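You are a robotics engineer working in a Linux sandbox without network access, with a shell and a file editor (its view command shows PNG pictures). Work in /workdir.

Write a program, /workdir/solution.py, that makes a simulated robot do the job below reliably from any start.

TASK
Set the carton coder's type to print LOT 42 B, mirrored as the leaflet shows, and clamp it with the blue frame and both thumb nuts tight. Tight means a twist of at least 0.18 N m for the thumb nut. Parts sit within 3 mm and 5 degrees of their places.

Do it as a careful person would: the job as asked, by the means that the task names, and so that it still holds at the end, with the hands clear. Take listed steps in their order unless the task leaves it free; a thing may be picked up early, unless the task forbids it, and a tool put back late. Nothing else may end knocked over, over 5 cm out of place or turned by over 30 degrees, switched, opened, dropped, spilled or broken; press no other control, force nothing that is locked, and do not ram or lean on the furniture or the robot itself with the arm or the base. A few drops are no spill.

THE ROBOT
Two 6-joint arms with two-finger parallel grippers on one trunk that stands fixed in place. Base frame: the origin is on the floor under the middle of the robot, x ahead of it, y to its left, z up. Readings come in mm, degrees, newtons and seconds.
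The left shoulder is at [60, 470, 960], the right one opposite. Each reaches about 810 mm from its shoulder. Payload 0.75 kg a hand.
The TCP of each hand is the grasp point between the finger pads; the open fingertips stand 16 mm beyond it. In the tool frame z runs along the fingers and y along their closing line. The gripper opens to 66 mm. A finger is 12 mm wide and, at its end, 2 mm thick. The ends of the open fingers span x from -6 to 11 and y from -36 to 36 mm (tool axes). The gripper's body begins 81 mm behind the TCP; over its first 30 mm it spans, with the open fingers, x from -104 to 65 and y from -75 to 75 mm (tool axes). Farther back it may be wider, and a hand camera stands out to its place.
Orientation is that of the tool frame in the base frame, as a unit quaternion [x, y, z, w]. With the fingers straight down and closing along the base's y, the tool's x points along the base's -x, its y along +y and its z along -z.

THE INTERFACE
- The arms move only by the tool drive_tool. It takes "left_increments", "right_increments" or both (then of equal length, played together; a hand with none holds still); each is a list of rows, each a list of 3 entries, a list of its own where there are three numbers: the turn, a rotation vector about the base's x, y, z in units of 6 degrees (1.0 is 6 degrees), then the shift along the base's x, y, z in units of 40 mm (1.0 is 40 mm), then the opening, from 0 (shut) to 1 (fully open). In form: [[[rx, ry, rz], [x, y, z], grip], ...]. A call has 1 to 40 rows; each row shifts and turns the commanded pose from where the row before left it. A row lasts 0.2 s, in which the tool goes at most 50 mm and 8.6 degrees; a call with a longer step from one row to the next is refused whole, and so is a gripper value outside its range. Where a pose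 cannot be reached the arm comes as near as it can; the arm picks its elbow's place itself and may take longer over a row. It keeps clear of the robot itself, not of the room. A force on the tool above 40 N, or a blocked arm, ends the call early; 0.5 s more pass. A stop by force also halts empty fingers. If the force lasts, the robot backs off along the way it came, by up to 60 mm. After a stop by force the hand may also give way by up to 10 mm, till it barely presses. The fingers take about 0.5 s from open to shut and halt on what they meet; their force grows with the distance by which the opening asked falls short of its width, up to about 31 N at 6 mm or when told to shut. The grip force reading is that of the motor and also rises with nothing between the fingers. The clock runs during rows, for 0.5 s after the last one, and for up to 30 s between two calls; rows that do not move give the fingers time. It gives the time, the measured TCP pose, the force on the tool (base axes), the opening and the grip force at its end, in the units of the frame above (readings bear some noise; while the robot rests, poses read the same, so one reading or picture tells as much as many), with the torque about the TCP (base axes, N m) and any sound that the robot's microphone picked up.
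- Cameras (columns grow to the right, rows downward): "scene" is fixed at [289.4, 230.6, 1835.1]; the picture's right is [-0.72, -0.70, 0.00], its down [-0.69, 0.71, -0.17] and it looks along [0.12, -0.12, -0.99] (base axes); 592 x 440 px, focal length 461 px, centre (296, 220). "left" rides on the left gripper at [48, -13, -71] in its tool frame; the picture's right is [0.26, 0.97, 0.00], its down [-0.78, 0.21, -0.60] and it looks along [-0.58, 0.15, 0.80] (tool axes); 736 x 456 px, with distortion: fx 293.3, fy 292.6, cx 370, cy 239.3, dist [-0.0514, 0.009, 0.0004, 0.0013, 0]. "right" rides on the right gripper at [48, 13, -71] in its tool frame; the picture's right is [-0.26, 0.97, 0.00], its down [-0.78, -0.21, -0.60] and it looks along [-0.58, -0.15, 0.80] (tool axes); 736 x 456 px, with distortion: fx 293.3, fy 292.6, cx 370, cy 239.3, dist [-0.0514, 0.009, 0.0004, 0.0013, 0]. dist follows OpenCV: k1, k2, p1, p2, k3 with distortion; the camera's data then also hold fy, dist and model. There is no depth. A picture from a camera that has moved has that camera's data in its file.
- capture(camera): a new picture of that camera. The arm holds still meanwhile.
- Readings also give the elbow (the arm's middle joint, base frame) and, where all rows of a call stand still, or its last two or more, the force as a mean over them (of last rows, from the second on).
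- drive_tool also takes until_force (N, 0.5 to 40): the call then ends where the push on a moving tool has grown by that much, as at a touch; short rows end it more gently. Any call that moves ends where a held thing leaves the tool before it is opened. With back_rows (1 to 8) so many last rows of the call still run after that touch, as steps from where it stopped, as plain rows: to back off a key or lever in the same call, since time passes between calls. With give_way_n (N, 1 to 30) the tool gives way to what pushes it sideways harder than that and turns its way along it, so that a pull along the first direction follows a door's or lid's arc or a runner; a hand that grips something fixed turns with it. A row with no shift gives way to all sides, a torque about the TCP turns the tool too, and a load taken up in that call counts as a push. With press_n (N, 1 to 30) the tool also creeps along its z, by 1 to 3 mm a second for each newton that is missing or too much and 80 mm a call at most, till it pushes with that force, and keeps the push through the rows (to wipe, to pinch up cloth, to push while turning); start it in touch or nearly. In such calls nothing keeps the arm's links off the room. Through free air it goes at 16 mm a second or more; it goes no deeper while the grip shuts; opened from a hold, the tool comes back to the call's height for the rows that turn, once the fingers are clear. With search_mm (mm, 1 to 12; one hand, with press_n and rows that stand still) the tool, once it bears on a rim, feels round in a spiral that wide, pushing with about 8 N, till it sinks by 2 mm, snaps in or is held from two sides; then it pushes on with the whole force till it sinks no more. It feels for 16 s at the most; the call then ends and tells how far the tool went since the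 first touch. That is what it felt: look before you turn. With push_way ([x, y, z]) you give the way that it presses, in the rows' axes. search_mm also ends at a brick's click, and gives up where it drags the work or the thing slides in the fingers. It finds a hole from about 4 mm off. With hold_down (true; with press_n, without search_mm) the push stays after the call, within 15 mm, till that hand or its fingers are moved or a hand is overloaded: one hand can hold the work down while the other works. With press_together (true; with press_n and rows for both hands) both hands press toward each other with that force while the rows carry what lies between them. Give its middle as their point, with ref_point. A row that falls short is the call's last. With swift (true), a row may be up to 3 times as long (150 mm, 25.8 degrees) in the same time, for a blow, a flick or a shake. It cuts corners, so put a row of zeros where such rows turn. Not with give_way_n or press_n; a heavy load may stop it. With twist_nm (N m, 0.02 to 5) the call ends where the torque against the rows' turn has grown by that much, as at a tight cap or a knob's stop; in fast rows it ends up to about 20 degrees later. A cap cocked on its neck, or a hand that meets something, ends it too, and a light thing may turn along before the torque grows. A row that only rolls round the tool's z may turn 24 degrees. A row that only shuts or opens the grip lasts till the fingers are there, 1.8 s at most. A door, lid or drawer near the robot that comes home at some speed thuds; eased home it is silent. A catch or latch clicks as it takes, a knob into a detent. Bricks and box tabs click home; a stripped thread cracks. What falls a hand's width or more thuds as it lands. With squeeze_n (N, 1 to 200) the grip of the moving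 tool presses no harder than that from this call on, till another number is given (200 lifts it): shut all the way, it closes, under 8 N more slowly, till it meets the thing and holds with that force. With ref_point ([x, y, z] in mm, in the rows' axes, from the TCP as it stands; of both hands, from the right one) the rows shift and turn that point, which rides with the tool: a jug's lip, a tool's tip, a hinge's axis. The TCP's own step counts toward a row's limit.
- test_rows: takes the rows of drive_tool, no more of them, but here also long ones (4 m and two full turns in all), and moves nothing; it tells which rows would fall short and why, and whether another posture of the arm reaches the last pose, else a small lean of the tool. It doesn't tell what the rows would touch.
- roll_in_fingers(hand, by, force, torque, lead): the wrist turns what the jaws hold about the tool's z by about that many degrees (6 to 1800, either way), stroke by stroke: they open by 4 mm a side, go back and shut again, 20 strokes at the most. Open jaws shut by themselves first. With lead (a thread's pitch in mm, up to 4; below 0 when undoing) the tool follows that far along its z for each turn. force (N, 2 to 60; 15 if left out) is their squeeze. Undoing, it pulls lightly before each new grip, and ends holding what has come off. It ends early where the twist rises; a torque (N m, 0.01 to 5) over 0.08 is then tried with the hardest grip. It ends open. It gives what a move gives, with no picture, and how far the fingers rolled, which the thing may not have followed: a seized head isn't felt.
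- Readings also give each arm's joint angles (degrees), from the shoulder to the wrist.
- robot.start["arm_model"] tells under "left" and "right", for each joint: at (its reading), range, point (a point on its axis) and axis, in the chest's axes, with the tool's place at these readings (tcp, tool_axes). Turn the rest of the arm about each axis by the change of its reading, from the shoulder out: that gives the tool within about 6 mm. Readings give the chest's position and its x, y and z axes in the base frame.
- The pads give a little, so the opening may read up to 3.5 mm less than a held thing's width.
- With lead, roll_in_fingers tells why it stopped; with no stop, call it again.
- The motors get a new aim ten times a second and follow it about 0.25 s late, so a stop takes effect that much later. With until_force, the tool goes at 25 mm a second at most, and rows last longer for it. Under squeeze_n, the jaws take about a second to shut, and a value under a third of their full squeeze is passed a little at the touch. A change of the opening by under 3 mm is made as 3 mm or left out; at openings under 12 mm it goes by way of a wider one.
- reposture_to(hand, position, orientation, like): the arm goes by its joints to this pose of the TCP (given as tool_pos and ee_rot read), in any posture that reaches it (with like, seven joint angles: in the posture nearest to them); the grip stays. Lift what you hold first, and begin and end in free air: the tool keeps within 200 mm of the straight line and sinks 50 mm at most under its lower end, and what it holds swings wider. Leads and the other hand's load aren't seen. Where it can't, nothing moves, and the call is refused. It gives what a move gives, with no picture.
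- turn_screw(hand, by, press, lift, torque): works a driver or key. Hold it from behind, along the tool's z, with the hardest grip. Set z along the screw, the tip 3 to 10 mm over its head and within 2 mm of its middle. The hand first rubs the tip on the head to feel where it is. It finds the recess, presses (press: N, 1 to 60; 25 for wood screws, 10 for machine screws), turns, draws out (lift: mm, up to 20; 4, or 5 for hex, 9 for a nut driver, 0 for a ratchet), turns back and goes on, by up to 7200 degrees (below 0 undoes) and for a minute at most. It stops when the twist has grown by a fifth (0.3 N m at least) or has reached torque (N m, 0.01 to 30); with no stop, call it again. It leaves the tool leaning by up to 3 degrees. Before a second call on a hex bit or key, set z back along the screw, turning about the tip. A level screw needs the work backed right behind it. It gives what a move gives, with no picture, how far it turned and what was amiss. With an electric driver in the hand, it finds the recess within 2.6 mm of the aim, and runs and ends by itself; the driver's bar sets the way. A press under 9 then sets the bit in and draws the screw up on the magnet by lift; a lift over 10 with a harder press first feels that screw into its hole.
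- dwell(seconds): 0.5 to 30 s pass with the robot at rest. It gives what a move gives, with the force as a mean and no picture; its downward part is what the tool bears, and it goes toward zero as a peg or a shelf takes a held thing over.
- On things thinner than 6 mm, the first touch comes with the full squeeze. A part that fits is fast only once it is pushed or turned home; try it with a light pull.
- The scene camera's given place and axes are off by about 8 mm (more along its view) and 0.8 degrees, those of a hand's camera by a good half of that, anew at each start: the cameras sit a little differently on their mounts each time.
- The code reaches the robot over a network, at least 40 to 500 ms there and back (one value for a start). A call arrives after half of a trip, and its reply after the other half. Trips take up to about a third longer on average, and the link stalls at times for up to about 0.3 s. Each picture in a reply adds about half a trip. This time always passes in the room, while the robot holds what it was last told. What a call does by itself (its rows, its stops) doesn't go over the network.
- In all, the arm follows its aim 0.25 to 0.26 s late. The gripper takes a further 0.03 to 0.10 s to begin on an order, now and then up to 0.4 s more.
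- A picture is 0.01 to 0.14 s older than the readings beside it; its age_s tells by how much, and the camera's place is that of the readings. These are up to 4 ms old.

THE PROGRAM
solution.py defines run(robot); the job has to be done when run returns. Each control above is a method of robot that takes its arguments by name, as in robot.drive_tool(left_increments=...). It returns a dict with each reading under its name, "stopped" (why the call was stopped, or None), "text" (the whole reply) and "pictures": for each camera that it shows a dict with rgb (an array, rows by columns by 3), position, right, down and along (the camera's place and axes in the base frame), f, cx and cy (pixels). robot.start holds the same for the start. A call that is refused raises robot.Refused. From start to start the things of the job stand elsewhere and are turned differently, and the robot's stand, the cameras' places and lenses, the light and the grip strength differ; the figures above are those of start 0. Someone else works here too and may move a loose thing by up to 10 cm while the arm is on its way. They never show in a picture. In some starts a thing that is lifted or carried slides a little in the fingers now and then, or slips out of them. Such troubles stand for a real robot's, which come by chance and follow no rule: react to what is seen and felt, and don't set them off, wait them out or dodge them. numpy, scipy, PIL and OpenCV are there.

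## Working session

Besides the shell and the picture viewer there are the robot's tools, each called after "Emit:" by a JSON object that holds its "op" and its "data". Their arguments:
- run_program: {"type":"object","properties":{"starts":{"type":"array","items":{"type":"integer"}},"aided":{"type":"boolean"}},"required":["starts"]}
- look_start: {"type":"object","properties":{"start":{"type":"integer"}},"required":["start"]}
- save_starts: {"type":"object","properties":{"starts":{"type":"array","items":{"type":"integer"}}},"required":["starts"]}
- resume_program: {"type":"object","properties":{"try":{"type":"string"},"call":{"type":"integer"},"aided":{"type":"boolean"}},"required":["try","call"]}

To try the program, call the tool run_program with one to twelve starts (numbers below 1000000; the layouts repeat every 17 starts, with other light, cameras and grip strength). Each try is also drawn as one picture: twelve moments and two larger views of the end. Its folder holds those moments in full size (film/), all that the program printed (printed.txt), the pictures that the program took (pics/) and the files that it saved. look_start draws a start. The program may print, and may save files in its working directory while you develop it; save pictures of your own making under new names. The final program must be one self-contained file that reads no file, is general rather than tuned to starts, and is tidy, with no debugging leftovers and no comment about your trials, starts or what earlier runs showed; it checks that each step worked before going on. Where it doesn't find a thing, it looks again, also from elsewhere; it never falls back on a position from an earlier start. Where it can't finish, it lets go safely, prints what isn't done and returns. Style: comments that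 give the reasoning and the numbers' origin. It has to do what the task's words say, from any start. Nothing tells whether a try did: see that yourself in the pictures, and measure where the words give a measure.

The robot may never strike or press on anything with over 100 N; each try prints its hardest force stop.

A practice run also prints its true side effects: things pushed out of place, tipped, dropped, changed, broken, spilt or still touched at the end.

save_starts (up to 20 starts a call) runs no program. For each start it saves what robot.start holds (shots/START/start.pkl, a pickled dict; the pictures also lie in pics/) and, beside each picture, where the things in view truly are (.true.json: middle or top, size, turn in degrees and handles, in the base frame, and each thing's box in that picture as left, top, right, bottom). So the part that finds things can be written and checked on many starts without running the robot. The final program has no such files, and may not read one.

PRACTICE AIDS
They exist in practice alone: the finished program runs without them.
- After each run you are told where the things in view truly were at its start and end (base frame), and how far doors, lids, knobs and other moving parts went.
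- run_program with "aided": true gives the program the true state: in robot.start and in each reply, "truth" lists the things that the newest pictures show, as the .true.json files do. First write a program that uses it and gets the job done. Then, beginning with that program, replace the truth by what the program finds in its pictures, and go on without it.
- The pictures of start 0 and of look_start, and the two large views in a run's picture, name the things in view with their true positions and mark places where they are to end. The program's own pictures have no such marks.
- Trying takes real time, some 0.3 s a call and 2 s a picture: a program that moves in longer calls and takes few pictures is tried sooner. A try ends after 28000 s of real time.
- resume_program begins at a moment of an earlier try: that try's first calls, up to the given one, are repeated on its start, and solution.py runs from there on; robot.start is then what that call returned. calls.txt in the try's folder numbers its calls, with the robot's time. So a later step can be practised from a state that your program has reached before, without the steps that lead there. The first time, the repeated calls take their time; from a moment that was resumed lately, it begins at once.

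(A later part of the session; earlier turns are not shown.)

```bash
cd /workdir && cat src/f_hand.py src/d_arm.py
```

```text
# ---------------------------------------------------------------- picking and carrying

HOVER = 32.0         # height of a last look: the fingertips just clear a standing block
PLAY = 13.0          # the jaws open by this much more than the part is wide
EMPTY = 8.0          # jaws that shut farther hold nothing: the narrowest part is 12 mm
SIGHT = 28.0         # the camera sees the pads at this angle to the fingers
REGRIP = 2.0         # what putting a part down and taking it anew costs, in units of strain


class Handler(Bench):
    """Picks parts up and carries them, putting them down on the way where one grip won't do."""

    def __init__(self, robot):
        super().__init__(robot)
        self.failures = []           # tool poses at which something went wrong

    def grip_costs(self, part, poses):
        """How awkward each grip is with the part at each pose: an array (poses, arms, grips)."""
        tools = poses[:, None] @ part.kind.grips
        slant = 180 - lean(tools)
        sight = 180 - lean(tools @ pose(ry=-SIGHT))      # a flat view measures a part badly
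        costs = np.stack([strain(arm, tools) + strain(arm, raised(tools, HOVER))
                          + (slant / 55) ** 2 + ((sight - 45).clip(0) / 35) ** 2 for arm in self.workers], 1)
        possible = np.isfinite(costs).any(1) & (slant < 61) & (abs(tools[..., 2, 1]) < 0.4)
        gaps = np.full(possible.shape, -np.inf)
        for width in set(part.kind.widths):
            these = possible & (part.kind.widths == width)
            gaps[these] = clearance(tools[these], width + PLAY, self.obstacles(without=[part]))
        crowding = np.where(gaps > 0, 2 * (1 - gaps.clip(0, 6) / 6) ** 2, np.inf)
        for failure in self.failures:        # whatever the cause was, another grip may avoid it
            near = norm((tools - failure)[..., :2, 3], axis=-1) < 20
            crowding += 1.5 * (near & (norm((tools - failure)[..., :3, :3], axis=(-2, -1)) < 0.5))
        return costs + (crowding + part.kind.risks)[:, None]

    def resting_places(self, part):
        """Poses in which the part could be put down on bare table, in front of the pen's row."""
        rests = part.kind.rests[:1] if lean(part.pose) < 30 else part.kind.rests
        local = np.array([pose(x, y, rz=yaw) @ rest for x in range(-360, 181, 45) for y in range(-185, 86, 45)
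                          for rest in rests
                          for yaw in ([0] if part.kind is NUT and abs(rest[2, 2]) > 0.9 else range(0, 360, 30))])
        corners = np.r_[part.kind.corners, [part.kind.middle]] @ np.swapaxes(local[:, :3, :3], 1, 2) + local[:, None, :3, 3]
        others = self.obstacles(without=[part])[1:]          # all but the table
        room = np.minimum(sample(self.room, (corners[..., :2] - WORK_AREA[0]) / 2),
                          distance(apply(self.holder, corners), others))
        return self.holder @ local[room.min(1) > 16]

    def plan(self, part, final):
        """The cheapest way to get the part into one of the final grips (costs by arm and grip).

        Returns the arm, its grip, and the tool pose to put the part down at, or None if
        that grip is a final one.
        """
        taking = self.grip_costs(part, part.pose[None])[0]
        for a, arm in enumerate(self.workers):
            if arm.held:
                taking[:] = np.inf
                taking[a, arm.grip_index] = 0
        # A lying block may be the wrong way round, so it has to be stood up and read first.
        direct = np.where(part.kind.legible(part.pose), final, np.inf)
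        indirect = np.full(final.shape, np.inf)
        if (taking + direct).min() > REGRIP:
            places = self.resting_places(part)
            there = self.grip_costs(part, places)
            finishing = np.where(part.kind.legible(places)[:, None, None], final, np.inf)
            # A part that is let go leaning by up to 22 degrees falls onto its rest by itself.
            order = np.arange(len(part.kind.grips))
            nearby = (order + np.arange(-3, 4)[:, None]).clip(0, order[-1])
            leaning = there[..., nearby] + 0.15 * np.arange(-3, 4)[:, None] ** 2
            for _ in range(3):
                rest = (there + np.minimum(finishing, indirect)).min((1, 2), initial=np.inf)
                detours = leaning.min(2) + REGRIP + rest[:, None, None]
                indirect = detours.min(0, initial=np.inf)
        onward = np.minimum(direct, indirect)
        total = taking + onward
        a, g = np.unravel_index(total.argmin(), total.shape)
        note("plan", part.kind.name, self.workers[a].side, g // len(TILTS), TILTS[g % len(TILTS)], taking[a, g], onward[a, g], final.min())
        if np.isinf(total[a, g]):
            raise Trouble(f"no grip brings the {part.kind.name} to its place")
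        if onward[a, g] == direct[a, g]:
            return self.workers[a], g, None
        place = detours[:, a, g].argmin()
        return self.workers[a], g, places[place] @ part.kind.grips[nearby[leaning[place, a, :, g].argmin(), g]]

    def fetch(self, part, final):
        """Get the part into one of the final grips.  Returns the arm that holds it."""
        for _ in range(6):
            arm, grip, stopover = self.plan(part, final)
            if not arm.held:
                self.pick(arm, part, grip)
            if stopover is None:
                return arm
            unread = not part.kind.legible(part.pose)
            self.put_down(arm, stopover)
            if unread and not arm.held:
                self.read_type(part, arm.look())
        raise Trouble(f"the {part.kind.name} does not come into a grip that fits it")

    def read_type(self, block, picture):
        """See how a block has come to rest, and that it is the one it was taken for."""
        others = self.fitted + [part for part in self.parts if part is not block]
        seen, _ = self.examine(list(BLOCKS.values()), np.r_[block.middle[:2], self.table], [picture], others)
        if seen and seen.kind is not block.kind and not seen.kind.legible(seen.pose):
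            seen, _ = self.examine([block.kind], np.r_[seen.middle[:2], self.table], [picture], others)
        if not seen or seen.kind is not block.kind or seen.score < 0.5:
            self.survey()
            raise Trouble(f"the {block.kind.name} is not where it was put")
        block.pose = seen.pose

    def measure(self, part, picture, slack=8):
        """Update a part's pose from a near picture, which shows its place better than its lean."""
        _, pixel = likeness(part.kind, part.pose, picture, slack)
        guess = shifted(part.pose, picture.on_level(pixel, part.middle[2])[0] - part.middle)
        found = max((fit(part.kind.edges, m, [picture], (2, 2, 1, 1, 1, 3), (8, 4, 2)) for m in (guess, part.pose)),
                    key=lambda f: f.count)
        note("PIC", "measure", picture, part.middle, 40 + 50 * (part.kind is FRAME), [(part.kind.edges, found.pose)])
        note("measure", part.kind.name, found.share, found.count, six(inv(part.pose) @ found.pose))
        if found.share < 0.58 or found.count < 25:
            raise Trouble(f"the {part.kind.name} is not where it was")
        part.pose = found.pose
        rest = part.kind.settled(part.pose, self.table)
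        if lean(inv(rest) @ part.pose) < 4.5:
            part.pose = shifted(rest, part.middle - apply(rest, part.kind.middle))

    def pick(self, arm, part, index):
        grip, width = part.kind.grips[index], part.kind.widths[index]
        arm.grip = 1.0
        self.travel(arm, raised(part.pose @ grip, HOVER + 10))
        self.measure(part, arm.look())
        target = part.pose @ grip
        arm.grip = (width + PLAY) / FULL_OPENING
        arm.line(raised(target, 18))
        arm.settle(raised(target, 18), 2.5)
        arm.line(target, 0.2, free=part.kind is not FRAME)
        note("at grip", arm.miss(target))
        if part.kind is not FRAME:
            arm.settle(target, 1.6)
        arm.shut_on(part.kind.name, width)
        note("shut", arm.miss(target), arm.opening, width)
        # The jaws centre and square the part; along the pads it stays where it was.
        x, _, z, _, pitch, _ = six(pose(*-PAD) @ inv(arm.tool) @ target @ pose(*PAD))
        arm.held, arm.hold = part, pose(*PAD) @ pose(x, 0, z, ry=pitch) @ pose(*-PAD) @ inv(grip)
        arm.grip_index = index
        arm.line(raised(arm.tool, HOVER), 0.3)
        self.check_hold(arm, arm.look())

    @staticmethod
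    def check_hold(arm, picture):
        """Measure how the part sits in the fingers, as it may have slid.

        A shift across the camera's line of sight shows plainly.  Depth and pitch do not,
        so they change only if that makes the fit clearly better.
        """
        def best_fit(depth, pitch):
            return max((fit(moved(kind.edges, local), pads, [picture], (1.5, 0.5, depth, 0.2, pitch, 0.2),
                            (10, 5, 3, 2), pads @ pose(slide)) for slide in (0, -4, 4)), key=lambda f: f.share)

        kind, pads = arm.held.kind, arm.tool @ pose(*PAD, ry=-SIGHT)
        local = inv(pads) @ arm.tool @ arm.hold
        found, free = best_fit(0.2, 0.2), best_fit(1, 2)
        note("hold", kind.name, found.share, six(inv(pads) @ found.pose)[[0, 2, 4]], free.share, six(inv(pads) @ free.pose)[[0, 2, 4]])
        if free.share > found.share + 0.12:
            found = free
        note("PIC", "hold", picture, pads[:3, 3], 30, [(kind.edges, found.pose @ local), (kind.edges, pads @ local)])
        if arm.opening < EMPTY or found.share < 0.45:
            raise Trouble(f"the {kind.name} is not in the fingers as it was gripped")
        arm.hold = inv(arm.tool) @ found.pose @ local

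    @staticmethod
    def let_go(arm, rest):
        """Open and lift the hand; `rest` is the pose in which the part is expected to stay."""
        arm.relax()
        arm.held.pose, arm.held = rest, None
        arm.set_opening(arm.opening + PLAY)
        arm.line(raised(arm.tool, HOVER), 0.3)

    def put_down(self, arm, tool, look=True):
        part = arm.held
        self.travel(arm, raised(tool, 36))
        if look:
            self.check_hold(arm, arm.look())
        tool = raised(tool, self.table - apply(tool @ arm.hold, part.kind.corners)[:, 2].min())
        arm.line(raised(tool, -4), 0.2, free=False)
        note("put down", arm.miss(tool))
        if look and arm.miss(tool)[2] > 6:        # something is there after all: strike the place off
            cell = (apply(inv(self.holder) @ tool, PAD)[:2] - WORK_AREA[0]) / 2
            cv2.circle(self.room, tuple(map(int, cell)), 25, 0, -1)
            arm.line(raised(arm.tool, HOVER), 0.3)
        else:
            self.let_go(arm, part.kind.settled(arm.tool @ arm.hold, self.table))

    def put_aside(self, arm):
        """Put the held part down on the nearest free place."""
        places = raised(self.resting_places(arm.held), 2)        # the fingertips may touch first
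        costs = self.grip_costs(arm.held, places)[:, self.workers.index(arm), arm.grip_index]
        costs += norm(places[:, :3, 3] - arm.tool[:3, 3], axis=1) / 200
        if not np.isfinite(costs).any():
            raise Trouble(f"there is no room to put the {arm.held.kind.name} down")
        self.put_down(arm, places[costs.argmin()] @ arm.held.kind.grips[arm.grip_index], look=False)

    def free_hands(self):
        for arm in self.workers:
            if arm.held and arm.opening > EMPTY:
                self.put_aside(arm)
            elif arm.held:
                self.let_go(arm, arm.tool @ arm.hold)
            elif arm.tool[2, 3] < self.table + 100:
                arm.relax()
                arm.set_opening(arm.opening + (PLAY if arm.grip == 0 else 0))
                arm.line(raised(arm.tool, HOVER), 0.3)

    def withdraw(self):
        """End with both hands empty and well clear of the bench."""
        try:
            self.free_hands()
            for arm in self.workers:
                self.park(arm)
        except Trouble as trouble:
            print(f"The hands are not clear: {trouble}")
# ---------------------------------------------------------------- one arm and its camera

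FULL_OPENING = 66.0
# Corners of the finger on the tool's +y side, with its pad at y = 0.
FINGER = np.array([(8, 0, 15), (-2, 0, 15), (8.5, 1.9, 15), (20, 27.6, -43), (-30, 8, -64),
                   (22, 8, -64), (29, 60, -46), (-30, 60, -70)], float)
FINGER_EDGES = edges_between([(14.21, 14.74, -14), (7, -0.1, 14.9), (-1.3, -0.2, 14)],
                             [(8.48, 1.89, 15), (-1, -0.21, 14.54), (-15.74, 3.89, -25)], "black", 1.5)


def on_finger(points, opening, sign):
    return (points + (0, opening / 2, 0)) * (1, sign, 1)


def step_sizes(tools):
    """Shifts and turns from each pose of a sequence to the next."""
    turns = Rotation.from_matrix(tools[1:, :3, :3] @ np.swapaxes(tools[:-1, :3, :3], 1, 2))
    return np.diff(tools[:, :3, 3], axis=0), np.degrees(turns.as_rotvec())


def between(a, b, count=12):
    """Poses on the straight way from a to b."""
    step = six(inv(a) @ b)
    return np.array([a @ pose(*step * t) for t in np.linspace(0, 1, count)])


def lag_terms(q, ways):
    """The factors of each joint's sag and friction: 1, load, way of turning, way times load.

    The load is the torque of the arm's weight, about 1 with the links held out level.
    """
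    forearm = about(1, q[1] + q[2])
    hand = forearm @ about(2, q[3]) @ about(1, q[4])
    moment = np.cross(hand[:, 2], (0, 0, -1))
    elbow = forearm[0, 2] + 0.25 * hand[0, 2]
    shoulder = 0.6 * np.sin(np.radians(q[1] + CRANK)) + 0.5 * elbow
    load = np.array([0, shoulder, elbow, moment @ forearm[:, 2], moment @ hand[:, 1], 0])
    return np.array([np.ones(6), load, ways, ways * abs(load)])


# Degrees of lag for each of these factors and each joint, as measured on this type of arm.
TYPICAL_LAG = np.array([(0, 0.05, 0, 0, 0, 0), (0, -1.42, -0.5, -0.5, -0.48, 0),
                        (0.34, 0.1, 0.35, 0.1, 0.08, 0.28), (0, 0.68, 0.07, 0, 0, 0)])


class Arm:
    """Moves one arm in true poses: its readings corrected by the calibrated joint offsets.

    Each joint comes to rest behind its command by a sag plus or minus its friction,
    according to the way it last turned.  Both are learnt from every free move (with a
    Kalman filter) and added to the commands.
    """

    def __init__(self, robot, side):
        self.robot, self.side = robot, side
        self.offsets = np.zeros(6)
        self.read(robot.start)
        self.mount = inv(self.tool) @ Picture(robot.start["pictures"][side]).camera
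        self.lag = TYPICAL_LAG.copy()
        self.lag_doubt = np.diag(np.repeat([0.1, 0.15, 0.06, 0.07], 6) ** 2)
        self.aim = None              # the command, as joint angles; None while it isn't known
        self.grip = 1.0
        self.held = self.hold = None     # the part in the fingers and its pose in the tool frame
        self.grip_index = None           # which of its kind's grips that is
        self.parked = False
        self.finger_mount = self.window = None      # set by measure_mount

    def read(self, reply):
        signs = (-1, 1, 1, -1, 1, -1) if self.side == "left" else 1
        angles = np.delete(reply[self.side + "_joint angles"], 2) * signs
        m = forward(self.side, angles)
        m[:3, 3] = reply[self.side + "_tool_pos"]       # ten times finer than the angles
        self.reading = inverse(self.side, m)
        self.opening = reply[self.side + "_grip_width"]

    @property
    def joints(self):
        return self.reading + self.offsets

    @property
    def tool(self):
        return forward(self.side, self.joints)

    # ---- moving

    def call(self, control, **arguments):
        try:
            reply = getattr(self.robot, control)(**arguments)
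        except self.robot.Refused as refusal:
            raise Trouble(f"the {self.side} arm refused a move: {refusal}") from None
        self.read(reply)
        return reply

    def command(self, m):
        """Set the command outright (drive_tool only adds to it), so that it is known."""
        self.call("reposture_to", hand=self.side, position=m[:3, 3].tolist(),
                  orientation=Rotation.from_matrix(m[:3, :3]).as_quat().tolist())
        self.aim = inverse(self.side, m)
        self.lag[0] = TYPICAL_LAG[0]         # this term had taken up the drift of the old command
        self.lag_doubt[:6, :6] += 0.15 ** 2 * np.eye(6)

    def drive(self, rows, **limits):
        reply = self.call("drive_tool", **{self.side + "_increments": rows}, **limits)
        why = reply["stopped"] or "out of reach" * ("out of reach" in reply["text"])
        if why:
            self.aim = None
            raise (Resisted if "torque grew" in why else Trouble)(f"the {self.side} arm halted: {why}")

    def send(self, aims, **limits):
        """Play joint commands as rows."""
        chain = [self.aim]
        for aim in aims:
            shift, turn = step_sizes(forward(self.side, [chain[-1], aim]))
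            pieces = 1 + int(max(norm(shift) / 47, norm(turn) / 8.1))    # a row: 50 mm, 8.6 degrees
            chain += list(np.linspace(chain[-1], aim, pieces + 1)[1:])
        rows = [[(turn / 6).tolist(), (shift / 40).tolist(), self.grip]
                for shift, turn in zip(*step_sizes(forward(self.side, chain)))]
        self.aim = None
        for first in range(0, len(rows), 40):
            self.drive(rows[first:first + 40], **limits)
        self.aim = chain[-1]

    def lag_at(self, q, ways):
        return (self.lag * lag_terms(q, ways + np.zeros(6))).sum(0)

    def hold_here(self):
        """After the robot has changed the command by itself, make it the present pose."""
        self.command(forward(self.side, self.reading + self.lag_at(self.joints, 0)))

    def aims_along(self, path, pace, ways):
        """Joint commands for a dense path of true joint angles, and the ways the joints end on."""
        shifts, turns = step_sizes(forward(self.side, path))
        rows = np.r_[0, np.cumsum(np.maximum(norm(shifts, axis=1) / 42, norm(turns, axis=1) / 7.6))] / pace
        # Easing out makes the joints stop alike each time, which the learnt lag relies on.
        steps = [0.4] + [1] * int(np.ceil(rows[-1] - 1.3)) + [0.6, 0.24, 0.06, 0]
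        aims, before = [], path[0]
        for mark in np.cumsum(steps) / sum(steps) * rows[-1]:
            q = np.array([np.interp(mark, rows, column) for column in path.T])
            ways = np.clip(ways + (q - before) / 0.1, -1, 1)
            aims.append(q - self.offsets + self.lag_at(q, ways))
            before = q
        return aims, ways

    @property
    def ways(self):
        """Where each joint stands within its friction, from -1 to 1."""
        sag, full = self.lag_at(self.joints, 0), self.lag_at(self.joints, 1)
        return np.clip((self.aim - self.reading - sag) / np.maximum(full - sag, 0.05), -1, 1)

    def follow(self, path, pace=1.0, free=True, **limits):
        """Go along a path of true joint angles; `free` if it ends touching nothing."""
        self.parked = False
        if self.aim is None:
            self.hold_here()
        aims, ways = self.aims_along(path, pace, self.ways)
        self.send(aims, **limits)
        if free and norm(self.miss(forward(self.side, path[-1]))) < 7:
            self.learn_lag(path[-1], ways)
        elif free:
            note("far off", self.miss(forward(self.side, path[-1])))
            self.aim = None

    def learn_lag(self, q, ways):
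        jacobian = np.hstack(step_sizes(forward(self.side, q + 0.01 * np.tri(7, 6, -1)))).T / 0.01
        h = jacobian @ np.hstack([np.diag(term) for term in lag_terms(q, ways)])
        noise = np.diag([0.6] * 3 + [0.2] * 3) ** 2        # the robot's rounding of its command
        self.lag_doubt[:6, :6] += 0.03 ** 2 * np.eye(6)
        gain = self.lag_doubt @ h.T @ inv(h @ self.lag_doubt @ h.T + noise)
        self.lag += (gain @ jacobian @ (q - self.joints)).reshape(4, 6)
        self.lag_doubt -= gain @ h @ self.lag_doubt

    def line(self, target, pace=0.4, free=True):
        self.follow(inverse(self.side, between(self.tool, target)), pace, free)

    def wring(self, path, **limits):
        """Turn something that guides the hand, without making up for the joints' lag.

        The stop on twist is dependable only in rows that all turn about the same axis.
        """
        if self.aim is None:
            self.hold_here()
        self.send(self.aim + path[1:] - path[0], **limits)

    def relax(self):
        """Stop pushing, so that the hand does not spring aside when the jaws open."""
        if self.aim is not None:
            self.send([self.reading + self.lag_at(self.joints, 0)])

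    def miss(self, target):
        """How far the pads are from where the target pose has them."""
        return apply(self.tool, PAD) - apply(target, PAD)

    def settle(self, target, within=1.2):
        """Close in on a pose.  The robot rounds its command to about 1 mm, so that is the limit."""
        for _ in range(4):
            if norm(self.miss(target) * (1, 1, 0.7)) < within:
                break
            self.line(target)
        if norm(self.miss(target)) > within + 3:
            raise Trouble(f"the {self.side} hand is held up {norm(self.miss(target)):.0f} mm from its aim")

    def set_opening(self, opening):
        self.grip = min(opening / FULL_OPENING, 1.0)
        self.drive([[[0, 0, 0], [0, 0, 0], self.grip]] * 2)

    def shut_on(self, name, width):
        """Grip a thing of this width; the pads give up to 3.5 mm."""
        self.set_opening(0)
        if not width - 4.5 < self.opening < width + 1.5:
            raise Trouble(f"the jaws shut to {self.opening:.0f} mm on the {name}, not to {width:.0f}")

    # ---- seeing

    def look(self):
        """A new picture, with the fingers masked and the camera at its calibrated place."""
        picture = Picture(self.robot.capture(camera=self.side)["pictures"][self.side])
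        picture.camera = self.mount
        for sign in (-1, 1):
            picture.hide(on_finger(FINGER, self.opening, sign))
        picture.arm, picture.reading = self, self.reading
        picture.camera = self.tool @ self.mount
        return picture

    def measure_mount(self):
        """Find where the camera sits on the hand from the outline of the open fingers."""
        fingers = [Edges(on_finger(FINGER_EDGES.points, self.opening, sign),
                         FINGER_EDGES.ways * (sign, 1, sign), "black") for sign in (-1, 1)]
        picture = Picture(self.robot.capture(camera=self.side)["pictures"][self.side])
        picture.camera = self.mount
        starts = np.mgrid[-12:13:6, -12:13:6, -12:13:8].reshape(3, -1).T      # three times the usual error
        found = max((fit(lambda _: fingers, pose(*start), [picture], (6, 6, 6, 0.3, 0.3, 0.3), (16, 8, 4, 2))
                     for start in starts), key=lambda f: f.count)
        if found.share < 0.75:           # one finger alone makes up to 0.65
            return False
        self.mount = self.finger_mount = inv(found.pose) @ self.mount
        self.window = picture            # what the camera can see, in the tool frame
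        picture.camera = self.mount
        for sign in (-1, 1):
            picture.hide(on_finger(FINGER, FULL_OPENING, sign))
        return True

    def would_see(self, tools, points):
        """For each tool pose, which of the points the camera would have in view."""
        return self.window.sees((points - tools[:, None, :3, 3]) @ tools[:, :3, :3])


# ---------------------------------------------------------------- reach and room

def lattice(xs, ys, zs, radius):
    return [(x, y, z, radius) for x in xs for y in ys for z in zs]


# The hand as balls (x, y, z, radius) in the tool frame.  One finger, as FINGER:
FINGER_BALLS = np.array(
    lattice((-2, 3, 8), [1], [15], 1) + lattice((-3, 3, 8), [2.7], [8], 2.4)
    + lattice((-5, 1, 7), [5], [-1], 4) + lattice((-6, 7), [8.5], [-13], 6.5)
    + lattice((-9, 8), [13], [-28], 9) + lattice((-12, 10), [19], [-46], 13)
    + lattice((-14, 12), [25], [-68], 18))
# The slide rail, the camera, the box on the other side of the hand, the motor and the wrist:
HAND_BALLS = np.array(
    lattice((-25, 25), (-57, -19, 19, 57), [-98], 24) + lattice([50], (-14, 14), [-84], 24)
    + lattice((-72, -98), (-17, 17), [-126], 25) + lattice([0], [0], (-150, -200), 50))

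BERTH = 8.0          # the body keeps this much farther off than the fingers: the type board's height

Obstacle = namedtuple("Obstacle", "into half")      # a box: base-to-box transform, half sizes


def obstacle(m, corners):
    low, high = corners.min(0), corners.max(0)
    return Obstacle(inv(m @ pose(*(low + high) / 2)), (high - low) / 2)


def distance(points, obstacles):
    """From each point to the nearest obstacle; below zero inside one."""
    flat = np.reshape(points, (-1, 3))
    nearest = np.full(len(flat), np.inf)
    for into, half in obstacles:
        x, y, z = (abs(apply(into, flat)) - half).T
        outside = np.sqrt(x.clip(0) ** 2 + y.clip(0) ** 2 + z.clip(0) ** 2)
        nearest = np.minimum(nearest, outside + np.maximum(np.maximum(x, y), z).clip(None, 0))
    return nearest.reshape(np.shape(points)[:-1])


def clearance(tools, opening, obstacles, load=()):
    """For each tool pose, the least gap between the obstacles and the hand with its load."""
    balls = np.vstack([(FINGER_BALLS + (0, opening / 2, 0, 0)) * (1, sign, 1, 1) for sign in (-1, 1)]
                      + [HAND_BALLS + (0, 0, 0, BERTH)] + [(*corner, 0) for corner in load])
    centres = balls[:, :3] @ np.swapaxes(tools[:, :3, :3], 1, 2) + tools[:, None, :3, 3]
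    return (distance(centres, obstacles) - balls[:, 3]).min(1, initial=np.inf)


# The joints' ranges less 3 to 5 degrees for their lag.  The elbow (straight at 11 degrees)
# and the wrist (straight at 0) are kept bent, as the arm loses a direction there.
JOINT_LOW = np.array([-170, -100, 36, -170, 10, -171])
JOINT_HIGH = np.array([170, 66, 170, 170, 122, 171])
JOINT_EASE = np.array([10, 5, 14, 10, 12, 10])


def strain(arm, tools):
    """0 for poses that the arm takes with ease, 1 a joint at its limit, infinite beyond."""
    q = inverse(arm.side, tools) - arm.offsets
    room = np.minimum(q - JOINT_LOW, JOINT_HIGH - q) / JOINT_EASE
    return np.where((room > 0).all(-1), ((1 - room).clip(0) ** 2).sum(-1), np.inf)
```

```bash
cd /workdir && cat src/e_bench.py
```

```text
# ---------------------------------------------------------------- the bench

# The nest is screwed to the bench, so these hold in the holder's frame.
WORK_AREA = np.array([(-405, -216), (330, 170)])     # from the bench's left and front edges on
FIXTURES = [
    (pose(), box(-2000, 2000, -2000, 2000, -500, 0)),         # the table
    (pose(), box(-102, 102, -40, 40, 0, 4)),                  # the nest's plate
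    (pose(), box(-90, -58, -28, 28, 0, 15)),                  # its corner stops
    (pose(), box(58, 90, -28, 28, 0, 15)),
    (pose(), box(-83, 83, -21, 21, 0, RIM)),                  # the holder
    (pose(), box(83, 175, -11, 11, 0, 24)),                   # its handle
    (pose(STUD_X), box(-3, 3, -3, 3, 0, STUD_TOP)),
    (pose(-STUD_X), box(-3, 3, -3, 3, 0, STUD_TOP)),
    (pose(363, 50, rz=-45), box(-215, 215, -100, 100, 0, 110)),    # the leaflet, leaning back
    (pose(363, 50, rz=-45), box(-215, 215, -60, 100, 0, 270)),
    (pose(), box(-150, 260, 200, 600, 0, 190)),               # the cartons at the back
]
TRUNK = obstacle(pose(), box(-300, 185, -700, 700, 0, 825))     # in the base frame
SURE = 0.7                   # a part that agrees this well with its pictures needs no second look
NOMINAL_TABLE = 750.0        # only for the first look; the true height comes from the calibration


def spot_holder(picture):
    """The best match for the holder (score, pose) in a picture laid flat on the table.

    It is a bright bar on a dark blue plate, with a black handle at one end.
    """
    cell = 3.0
    x, y = np.meshgrid(np.arange(60, 900, cell), np.arange(-950, 950, cell))
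    floor = np.dstack([x, y, np.full(x.shape, NOMINAL_TABLE + 10)])
    rgb = sample(picture.rgb, picture.project(floor)).astype(np.float32) + 10
    flat = np.dstack([np.log(rgb[..., 0]), np.log(rgb[..., 2] / rgb[..., 0]).clip(-0.2, 0.7)])
    seen = picture.sees(floor)
    flat[~seen] = np.median(flat[seen], axis=0) if seen.any() else 0
    found = []
    for yaw in range(0, 360, 6):
        model = np.zeros((127, 127, 2), np.float32)
        for at, half_x, half_y, shade in [(0, 102, 40, (-1, 0.5)), (0, 83, 21, (0.1, 0)),
                                          (138, 35, 10, (-1.3, 0))]:
            corners = apply(pose(rz=yaw) @ pose(at), rectangle(half_x, half_y, 0))[:, :2]
            cv2.fillConvexPoly(model, np.int32(corners / cell + 63.5), shade)
        near = cv2.dilate(np.float32(model[..., 0] != 0), np.ones((9, 9)))
        model = (model - model[near > 0].mean(0)) * near[..., None]
        total = sum(cv2.filter2D(flat[..., k], -1, model[..., k]) for k in range(2))
        variance = (cv2.filter2D((flat ** 2).sum(2), -1, near)
                    - (cv2.filter2D(flat, -1, near) ** 2).sum(2) / near.sum())
        score = total / norm(model) / np.sqrt(variance.clip(0) + 0.02 * near.sum())
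        _, best, _, (column, row) = cv2.minMaxLoc(score)
        found.append((best, pose(x[row, column], y[row, column], NOMINAL_TABLE, rz=yaw)))
    return max(found, key=lambda candidate: candidate[0])


def fit_holder(picture, guess, slack):
    """The holder's pose in one picture, from a guess that may be `slack` pixels off."""
    red = cv2.GaussianBlur(picture.channel("red"), (0, 0), 1.8)
    slope = np.dstack([cv2.Sobel(red, -1, 1, 0), cv2.Sobel(red, -1, 0, 1)]) / 8
    slope *= (picture.clear / (norm(slope, axis=2) + 5))[..., None]
    shifts = np.mgrid[-slack:slack + 1:2, -slack:slack + 1:2].reshape(2, -1).T
    eye, middle = picture.camera[:3, 3], picture.project(guess[:3, 3])
    starts = []
    for yaw in (-6, -4, -2, 0, 2, 4, 6):
        m, scores = guess @ pose(rz=yaw), 0
        for edges in holder_edges(apply(inv(m), eye)):
            pixels, normals = in_picture(picture, m, edges)
            scores = scores + (sample(slope, pixels + shifts[:, None]) * normals).sum((1, 2))
        swing = turn_onto(*picture.rays([middle, middle + shifts[scores.argmax()]]))
        starts.append((scores.max(), pose(*eye) @ swing @ pose(*-eye) @ m))
    start = max(starts, key=lambda s: s[0])[1]
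    # The long sides say nothing about the place along them, so try some.
    return max((fit(holder_edges, start @ pose(along), [picture], (10, 10, 15, 3, 3, 3), (8, 5, 3, 2))
                for along in (-8, 0, 8)), key=lambda f: f.share)


class Bench:
    """Both arms, what they know of the bench, and how they move and look about over it."""

    def __init__(self, robot):
        self.robot = robot
        self.arms = [Arm(robot, "left"), Arm(robot, "right")]
        self.workers = []            # the arms that reach the holder and are calibrated
        self.holder = None
        self.room = None             # over the work area: the distance to anything but bare table
        self.parts = []              # loose parts, the spare type too
        self.fitted = []             # parts that are in their places
        self.sightings = []          # (picture, holder pose in the camera frame, weights)

    @property
    def table(self):
        return self.holder[2, 3]

    def obstacles(self, without=()):
        parts = [part for part in self.parts + self.fitted if part not in without]
        return ([obstacle(self.holder @ m, corners) for m, corners in FIXTURES] + [TRUNK]
                + [obstacle(part.pose, solid) for part in parts for solid in part.kind.solids])

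    # ---- moving about

    @staticmethod
    def parking_pose(arm):
        """High in front of the arm's own shoulder, out of the other arm's way."""
        return shifted(DOWN, SHOULDER[arm.side] + (190, 0, 90))

    def park(self, arm):
        if not arm.parked:
            self.swing(arm, self.parking_pose(arm))
            arm.parked = True

    def swing(self, arm, target):
        """Go by the joints to a pose in free air, on the lowest arch that clears everything.

        Low, because a part that slips out of the fingers should not fall far.
        """
        strays = obstacle(raised(self.holder, 18), FIXTURES[0][1])     # a part may have been moved
        obstacles = self.obstacles(without=[arm.held]) + [strays]
        load = apply(arm.hold, arm.held.kind.corners) if arm.held else ()
        opening = max(arm.opening, arm.grip * FULL_OPENING)
        ends = np.array([arm.tool, target])
        arches = []
        for level in ends[:, 2, 3].min() + np.arange(0, 330, 10):
            first, last = tops = np.array([raised(end, max(level - end[2, 3], 0)) for end in ends])
            if arches and (inverse(arm.side, tops)[:, 2] < np.minimum(inverse(arm.side, ends)[:, 2], 30)).any():
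                break                # any higher would stretch the elbow
            across = np.linspace(*inverse(arm.side, tops), 60)
            gap = clearance(forward(arm.side, across), opening, obstacles, load).min()
            arches.append((gap - level / 100, np.vstack([inverse(arm.side, between(arm.tool, first)), across,
                                                         inverse(arm.side, between(last, target))])))
            if gap > 20:
                break
        arm.follow(max(arches, key=lambda arch: arch[0])[1])

    def travel(self, arm, target):
        for other in self.arms:
            if other is not arm:
                self.park(other)
        self.swing(arm, target)

    def viewpoints(self, arm, point, ranges):
        """Tool poses within reach, in free air, whose camera looks down on a point."""
        turns = np.array([pose(rz=azimuth) @ DOWN @ pose(ry=tilt) @ pose(rx=roll)
                          for azimuth in range(0, 360, 20) for tilt in (-20, 0, 20, 40)
                          for roll in (-22, 0, 22)])
        tools = []
        for length in ranges:
            for rise in (0.1, 0.4):          # between the fingertips, or in the free half above them
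                ahead = apply(arm.mount, unit(np.array([0, -rise, 1])) * length)
                tools.append(shifted(turns, point - turns[:, :3, :3] @ ahead))
        tools = np.vstack(tools)
        steep = unit((tools @ arm.mount)[:, :3, 3] - point)[:, 2] > 0.7
        tools = tools[steep & (strain(arm, tools) < 0.5)]
        return tools[clearance(tools, FULL_OPENING, self.obstacles()) > 28]

    def best_view(self, point, ranges, merit, arms=None):
        """Take the picture of a point with the highest `merit(arm, tools)`, less a toll on travel."""
        choices = []
        for arm in arms or self.workers:
            tools = self.viewpoints(arm, point, ranges)
            if len(tools):
                way = abs(inverse(arm.side, tools) - arm.joints).max(1)
                worth = merit(arm, tools) - way / 900 - 0.1 * arm.parked
                choices.append((worth.max(), arm, tools[worth.argmax()]))
        if not choices:
            return None
        _, arm, tool = max(choices, key=lambda choice: choice[0])
        arm.grip = 1.0
        try:
            self.travel(arm, tool)
        except Trouble as trouble:       # a picture from wherever the hand got to is still of use
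            print(trouble)
        return arm.look()

    # ---- finding the holder and calibrating on it

    def wide_pictures(self):
        """The scene camera's picture; then, should that not do, a sweep with each hand."""
        yield Picture(self.robot.capture(camera="scene")["pictures"]["scene"])
        for swing in (55, 25, -5, -35):
            for arm in self.arms:
                q = inverse(arm.side, shifted(self.parking_pose(arm), (120, 0, 20)))
                q[0] = swing if arm.side == "right" else -swing
                arm.command(forward(arm.side, q))
                picture = arm.look()
                self.start_parked(arm)
                yield picture

    def start_parked(self, arm):
        arm.command(self.parking_pose(arm))
        arm.parked = True

    def find_holder(self):
        for arm in self.arms:
            self.start_parked(arm)
        for picture in self.wide_pictures():
            score, guess = spot_holder(picture)
            arms = sorted(self.arms, key=lambda arm: norm(SHOULDER[arm.side] - guess[:3, 3]))
            if score > 0.35 and self.confirm_holder(arms[0], guess):
                self.workers = [arm for arm in arms if self.calibrate(arm)]
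                if self.workers:
                    return
            self.start_parked(arms[0])
        raise Trouble("the type holder is not to be seen")

    def confirm_holder(self, arm, guess):
        """Check a guess by hand camera, from above the tallest thing on the bench (265 mm)."""
        way = guess[:3, 3] - SHOULDER[arm.side]
        out = np.clip(norm(way[:2]) - 110, 200, 490)
        arm.command(pose(*SHOULDER[arm.side], rz=heading(way)) @ pose(out, 0, 100) @ DOWN)
        arm.parked = False
        score, self.holder = spot_holder(arm.look())
        return score > 0.45

    def calibrate(self, arm):
        """Look at the holder from very different postures and work out the arm's errors."""
        def merit(_, tools):
            q = inverse(arm.side, tools)[:, None]
            novelty = norm((q - np.array(postures or [arm.joints])) / (40, 30, 50, 50, 50, 170), axis=2).min(1)
            if arm.window is None:           # the fingers need bright table behind them
                return 0.1 * len(postures) * novelty - tools[:, 2, 2] - (tools @ arm.mount)[:, 2, 2]
            border = apply(self.holder, loop(rectangle(110, 45, 5), "", 30).points)
            return novelty + 6 * arm.would_see(tools, border).mean(1).clip(0, 0.85)

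        postures, good = [], 0
        while good < 7 and len(postures) < 5 + good:
            # Until the arm's errors are roughly known, it keeps its distance.
            picture = self.best_view(self.holder[:3, 3], [180, 250] if good else [280], merit, [arm])
            if picture is None:
                break
            postures.append(arm.joints)
            if arm.window is None:
                if not arm.measure_mount():
                    continue
                picture = arm.look()
            found = fit_holder(picture, self.holder, 44 if good < 2 else 20)
            note("holder", arm.side, found.share, found.count, six(inv(self.holder) @ found.pose), arm.joints.round())
            if found.share > 0.7 and found.count > 70:
                self.add_sighting(picture, found)
                good += 1
        return good >= 4

    def add_sighting(self, picture, found):
        """Refit the joint offsets, camera mounts and holder pose to all views of the holder."""
        # Edges are good to 0.3 pixel; the arm repeats to about 0.25 mm and 0.1 degree.
        doubt = (inv(found.information / 0.3 ** 2 + 1e-4 * np.eye(6))
                 + np.diag([0.25] * 3 + [0.1] * 3) ** 2)
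        self.sightings.append((picture, inv(picture.camera) @ found.pose, np.linalg.cholesky(inv(doubt)).T))
        arms = [arm for arm in self.arms if any(p.arm is arm for p, _, _ in self.sightings)]
        start = self.holder
        # The heavy joints read within a degree and the wrist within three; the fingers have
        # already given the mount to about half a millimetre.
        likely = np.array([0.7, 0.7, 0.7, 2.5, 2.5, 2.5, 0.4, 0.4, 0.4, 0.25, 0.25, 0.25])

        def misfit(x):
            self.holder = start @ pose(*x[:3], rz=x[3])
            errors = []
            for arm, own in zip(arms, x[4:].reshape(-1, 12)):
                arm.offsets, arm.mount = own[:6], pose(*own[6:]) @ arm.finger_mount
                readings, seen, weights = map(np.array, zip(*(
                    (p.reading, m, w) for p, m, w in self.sightings if p.arm is arm)))
                off = inv(self.holder) @ forward(arm.side, readings + arm.offsets) @ arm.mount @ seen
                off = np.c_[off[:, :3, 3], np.degrees(Rotation.from_matrix(off[:, :3, :3]).as_rotvec())]
                errors += [np.einsum("nij,nj->ni", weights, off).ravel(), own / likely]
            return np.concatenate(errors)

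        first = np.concatenate([np.zeros(4)] + [np.r_[arm.offsets, np.zeros(6)] for arm in arms])
        misfit(least_squares(misfit, first, loss="soft_l1", f_scale=2, max_nfev=30).x)
        for p, _, _ in self.sightings:
            p.camera = forward(p.arm.side, p.reading + p.arm.offsets) @ p.arm.mount

    # ---- finding the loose parts

    def work_area(self, cell, z):
        """A grid of base-frame points over the free part of the bench."""
        x, y = np.meshgrid(*(np.arange(low, high, cell) for low, high in WORK_AREA.T))
        return apply(self.holder, np.dstack([x, y, np.full(x.shape, z)]))

    @staticmethod
    def overlooks(eyes, points, within):
        """Whether points are near enough to a camera, and less than 50 degrees off its plumb line."""
        way = eyes - points
        return (norm(way, axis=-1) < within) & (unit(way)[..., 2] > 0.64)

    def overview(self, points, pictures):
        """Add pictures until each of the points shows in two of them."""
        for _ in range(10):
            need = 2 - sum((p.sees(points) & self.overlooks(p.camera[:3, 3], points, 430)
                            for p in pictures), np.zeros(len(points)))
            wanted = points[need > 0]
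            if len(wanted) <= 0.02 * len(points):
                break

            def coverage(arm, tools):
                eyes = (tools @ arm.mount)[:, None, :3, 3]
                share = (arm.would_see(tools, wanted) & self.overlooks(eyes, wanted, 430)).mean(1)
                for p in pictures:           # a second look is worth most from somewhere else
                    share *= (norm(eyes[:, 0] - p.camera[:3, 3], axis=1) / 90).clip(0, 1)
                return share

            crowd = norm(wanted[:, None] - wanted, axis=2) < 170
            middle = wanted[crowd[crowd.sum(1).argmax()]].mean(0)
            picture = self.best_view(middle, [270], coverage)
            if picture is None:              # out of every camera's reach
                points = points[norm(points - middle, axis=1) > 120]
            else:
                pictures.append(picture)

    def colour_map(self, pictures, stuff, z):
        """How much of a colour the pictures agree on at height z, on a 2 mm grid."""
        grid = self.work_area(2, z)
        total, views = np.zeros((2,) + grid.shape[:2])
        for p in pictures:
            weight = p.sees(grid) & self.overlooks(p.camera[:3, 3], grid, 430)
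            total += weight * sample(p.channel(stuff), p.project(grid))
            views += weight
        return grid, total / np.maximum(views, 1)

    def spots(self, pictures, stuff):
        """Places on the table where a part of this colour seems to be, the clearest first."""
        grid, colour = self.colour_map(pictures, stuff, 17)
        if stuff == "paint":
            count, labels, stats, _ = cv2.connectedComponentsWithStats(np.uint8(colour > 0.5))
            return [grid[labels == k].mean(0) - (0, 0, 5) for k in range(1, count)
                    if stats[k, cv2.CC_STAT_AREA] > 400]
        blob = cv2.GaussianBlur(colour, (0, 0), 2.5)
        if stuff == "dark":          # only round spots, which leaves out the bench's edge and the nest
            wide = cv2.GaussianBlur(colour, (0, 0), 4, borderType=cv2.BORDER_REPLICATE)
            xx, yy, xy = (cv2.Sobel(wide, -1, *order) / 4 for order in ((2, 0), (0, 2), (1, 1)))
            blob = 45 * (-(xx + yy) / 2 - np.hypot((xx - yy) / 2, xy))      # 1 for a nut on its own
            blob *= distance(grid, [obstacle(self.holder @ m, c) for m, c in FIXTURES[2:]]) > 5
        peaks = (blob == cv2.dilate(blob, np.ones((9, 9)))) & (blob > 0.33)
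        peaks[[0, -1]] = peaks[:, [0, -1]] = False
        spots = list(grid[peaks][np.argsort(-blob[peaks])] - (0, 0, 17))
        if stuff == "dark" and self.fitted:          # a nut may have been dropped onto its stud
            spots += [apply(self.holder, (x, 0, THREAD_START)) for x in (STUD_X, -STUD_X)]
        return spots

    def close_ups(self, spot, size, pictures):
        """Two near pictures of a spot from different sides, taking new ones where needed."""
        around = spot + np.r_[circle(size, 0, count=8), circle(size, FACE_Z, count=8)]
        within = 215 + size
        chosen = []

        def apart(eyes):
            return np.all([unit(eyes - spot) @ unit(p.camera[:3, 3] - spot) < 0.93 for p in chosen], axis=0)

        def merit(arm, tools):
            eyes = (tools @ arm.mount)[:, :3, 3]
            return (2 * arm.would_see(tools, around).mean(1) + apart(eyes)
                    + unit(eyes - spot)[:, 2].clip(0, 0.9) - norm(eyes - spot, axis=1) / 400)

        for p in sorted(pictures, key=lambda p: norm(p.camera[:3, 3] - spot)):
            eye = p.camera[:3, 3]
            if len(chosen) < 2 and self.overlooks(eye, spot, within) and apart(eye) and p.sees(around).mean() > 0.85:
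                chosen.append(p)
        while len(chosen) < 2:
            picture = self.best_view(spot, [within - 60, within - 10], merit)
            if picture is None:
                break
            chosen.append(picture)
            pictures.append(picture)
        return chosen

    def examine(self, kinds, spot, pictures, known):
        """The part at a spot and the views that show it, or None where no camera gets near."""
        results = []
        for _ in range(2):
            views = self.close_ups(spot, kinds[0].size, pictures)
            if not views:
                break
            part = recognise(kinds, spot, views, known)
            note("spot", spot.round(), part.kind.name, part.score, part.middle, round(lean(part.pose)))
            note("VIEWS", spot, views, kinds[0].stuff, self.holder)
            results.append((part, views))
            if part.score > SURE or part.score < 0.4 and part.kind is NUT:
                break
            # It may have been moved between the pictures, so take two new ones.
            spot, pictures = np.r_[part.middle[:2], spot[2]] if part.score > 0.4 else spot, []
        return max(results, key=lambda result: result[0].score, default=(None, None))

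    def survey(self, around=None, pictures=()):
        """Find the loose parts afresh: on the whole bench, or within 135 mm of a point."""
        def inside(points):
            return np.full(np.shape(points)[:-1], True) if around is None else (
                norm((points - around)[..., :2], axis=-1) < 135)

        def missing(kinds, parts):
            return [kind for kind in kinds if sum(p.kind is kind for p in parts) < 1 + (kind is NUT)]

        pictures = list(pictures)
        points = self.work_area(35, 15).reshape(-1, 3)
        self.overview(points[inside(points) & (distance(points + (0, 0, 40), self.obstacles()) > 0)], pictures)
        known = self.fitted + [part for part in self.parts if not inside(part.middle)]
        for kinds in [FRAME], list(BLOCKS.values()), [NUT]:
            seen = {}
            for spot in self.spots(pictures, kinds[0].stuff):
                others = known + list(seen)
                if not missing(kinds, known + [part for part in seen if part.score > SURE]):
                    break
                if inside(spot) and not any(part.covers(np.r_[spot[:2], part.middle[2]]) for part in others):
                    part, views = self.examine(missing(kinds, self.fitted), spot, pictures, others)
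                    # Much else is black, but a doubtful block still counts as an obstacle.
                    if part and part.score > (0.6 if part.kind is NUT else 0.35):
                        seen[part] = views
            # There is one block of each kind, so a lying one is what the standing ones leave over.
            for part in sorted(seen, key=lambda part: -part.score - 0.25 * part.kind.legible(part.pose)):
                left = missing(kinds, known)
                if left:
                    known.append(part if part.kind in left else
                                 recognise(left, np.r_[part.middle[:2], self.table], seen[part], known))
        self.parts = known[len(self.fitted):]
        note("parts", *["%s %.2f %d," % (p.kind.name, p.score, lean(p.pose)) for p in self.parts])
        if around is None:
            bare = self.colour_map(pictures, "bare", 4)[1] > 0.6
            self.room = 2 * cv2.distanceTransform(np.pad(np.uint8(bare), 1), cv2.DIST_L2, 5)[1:-1, 1:-1]
```

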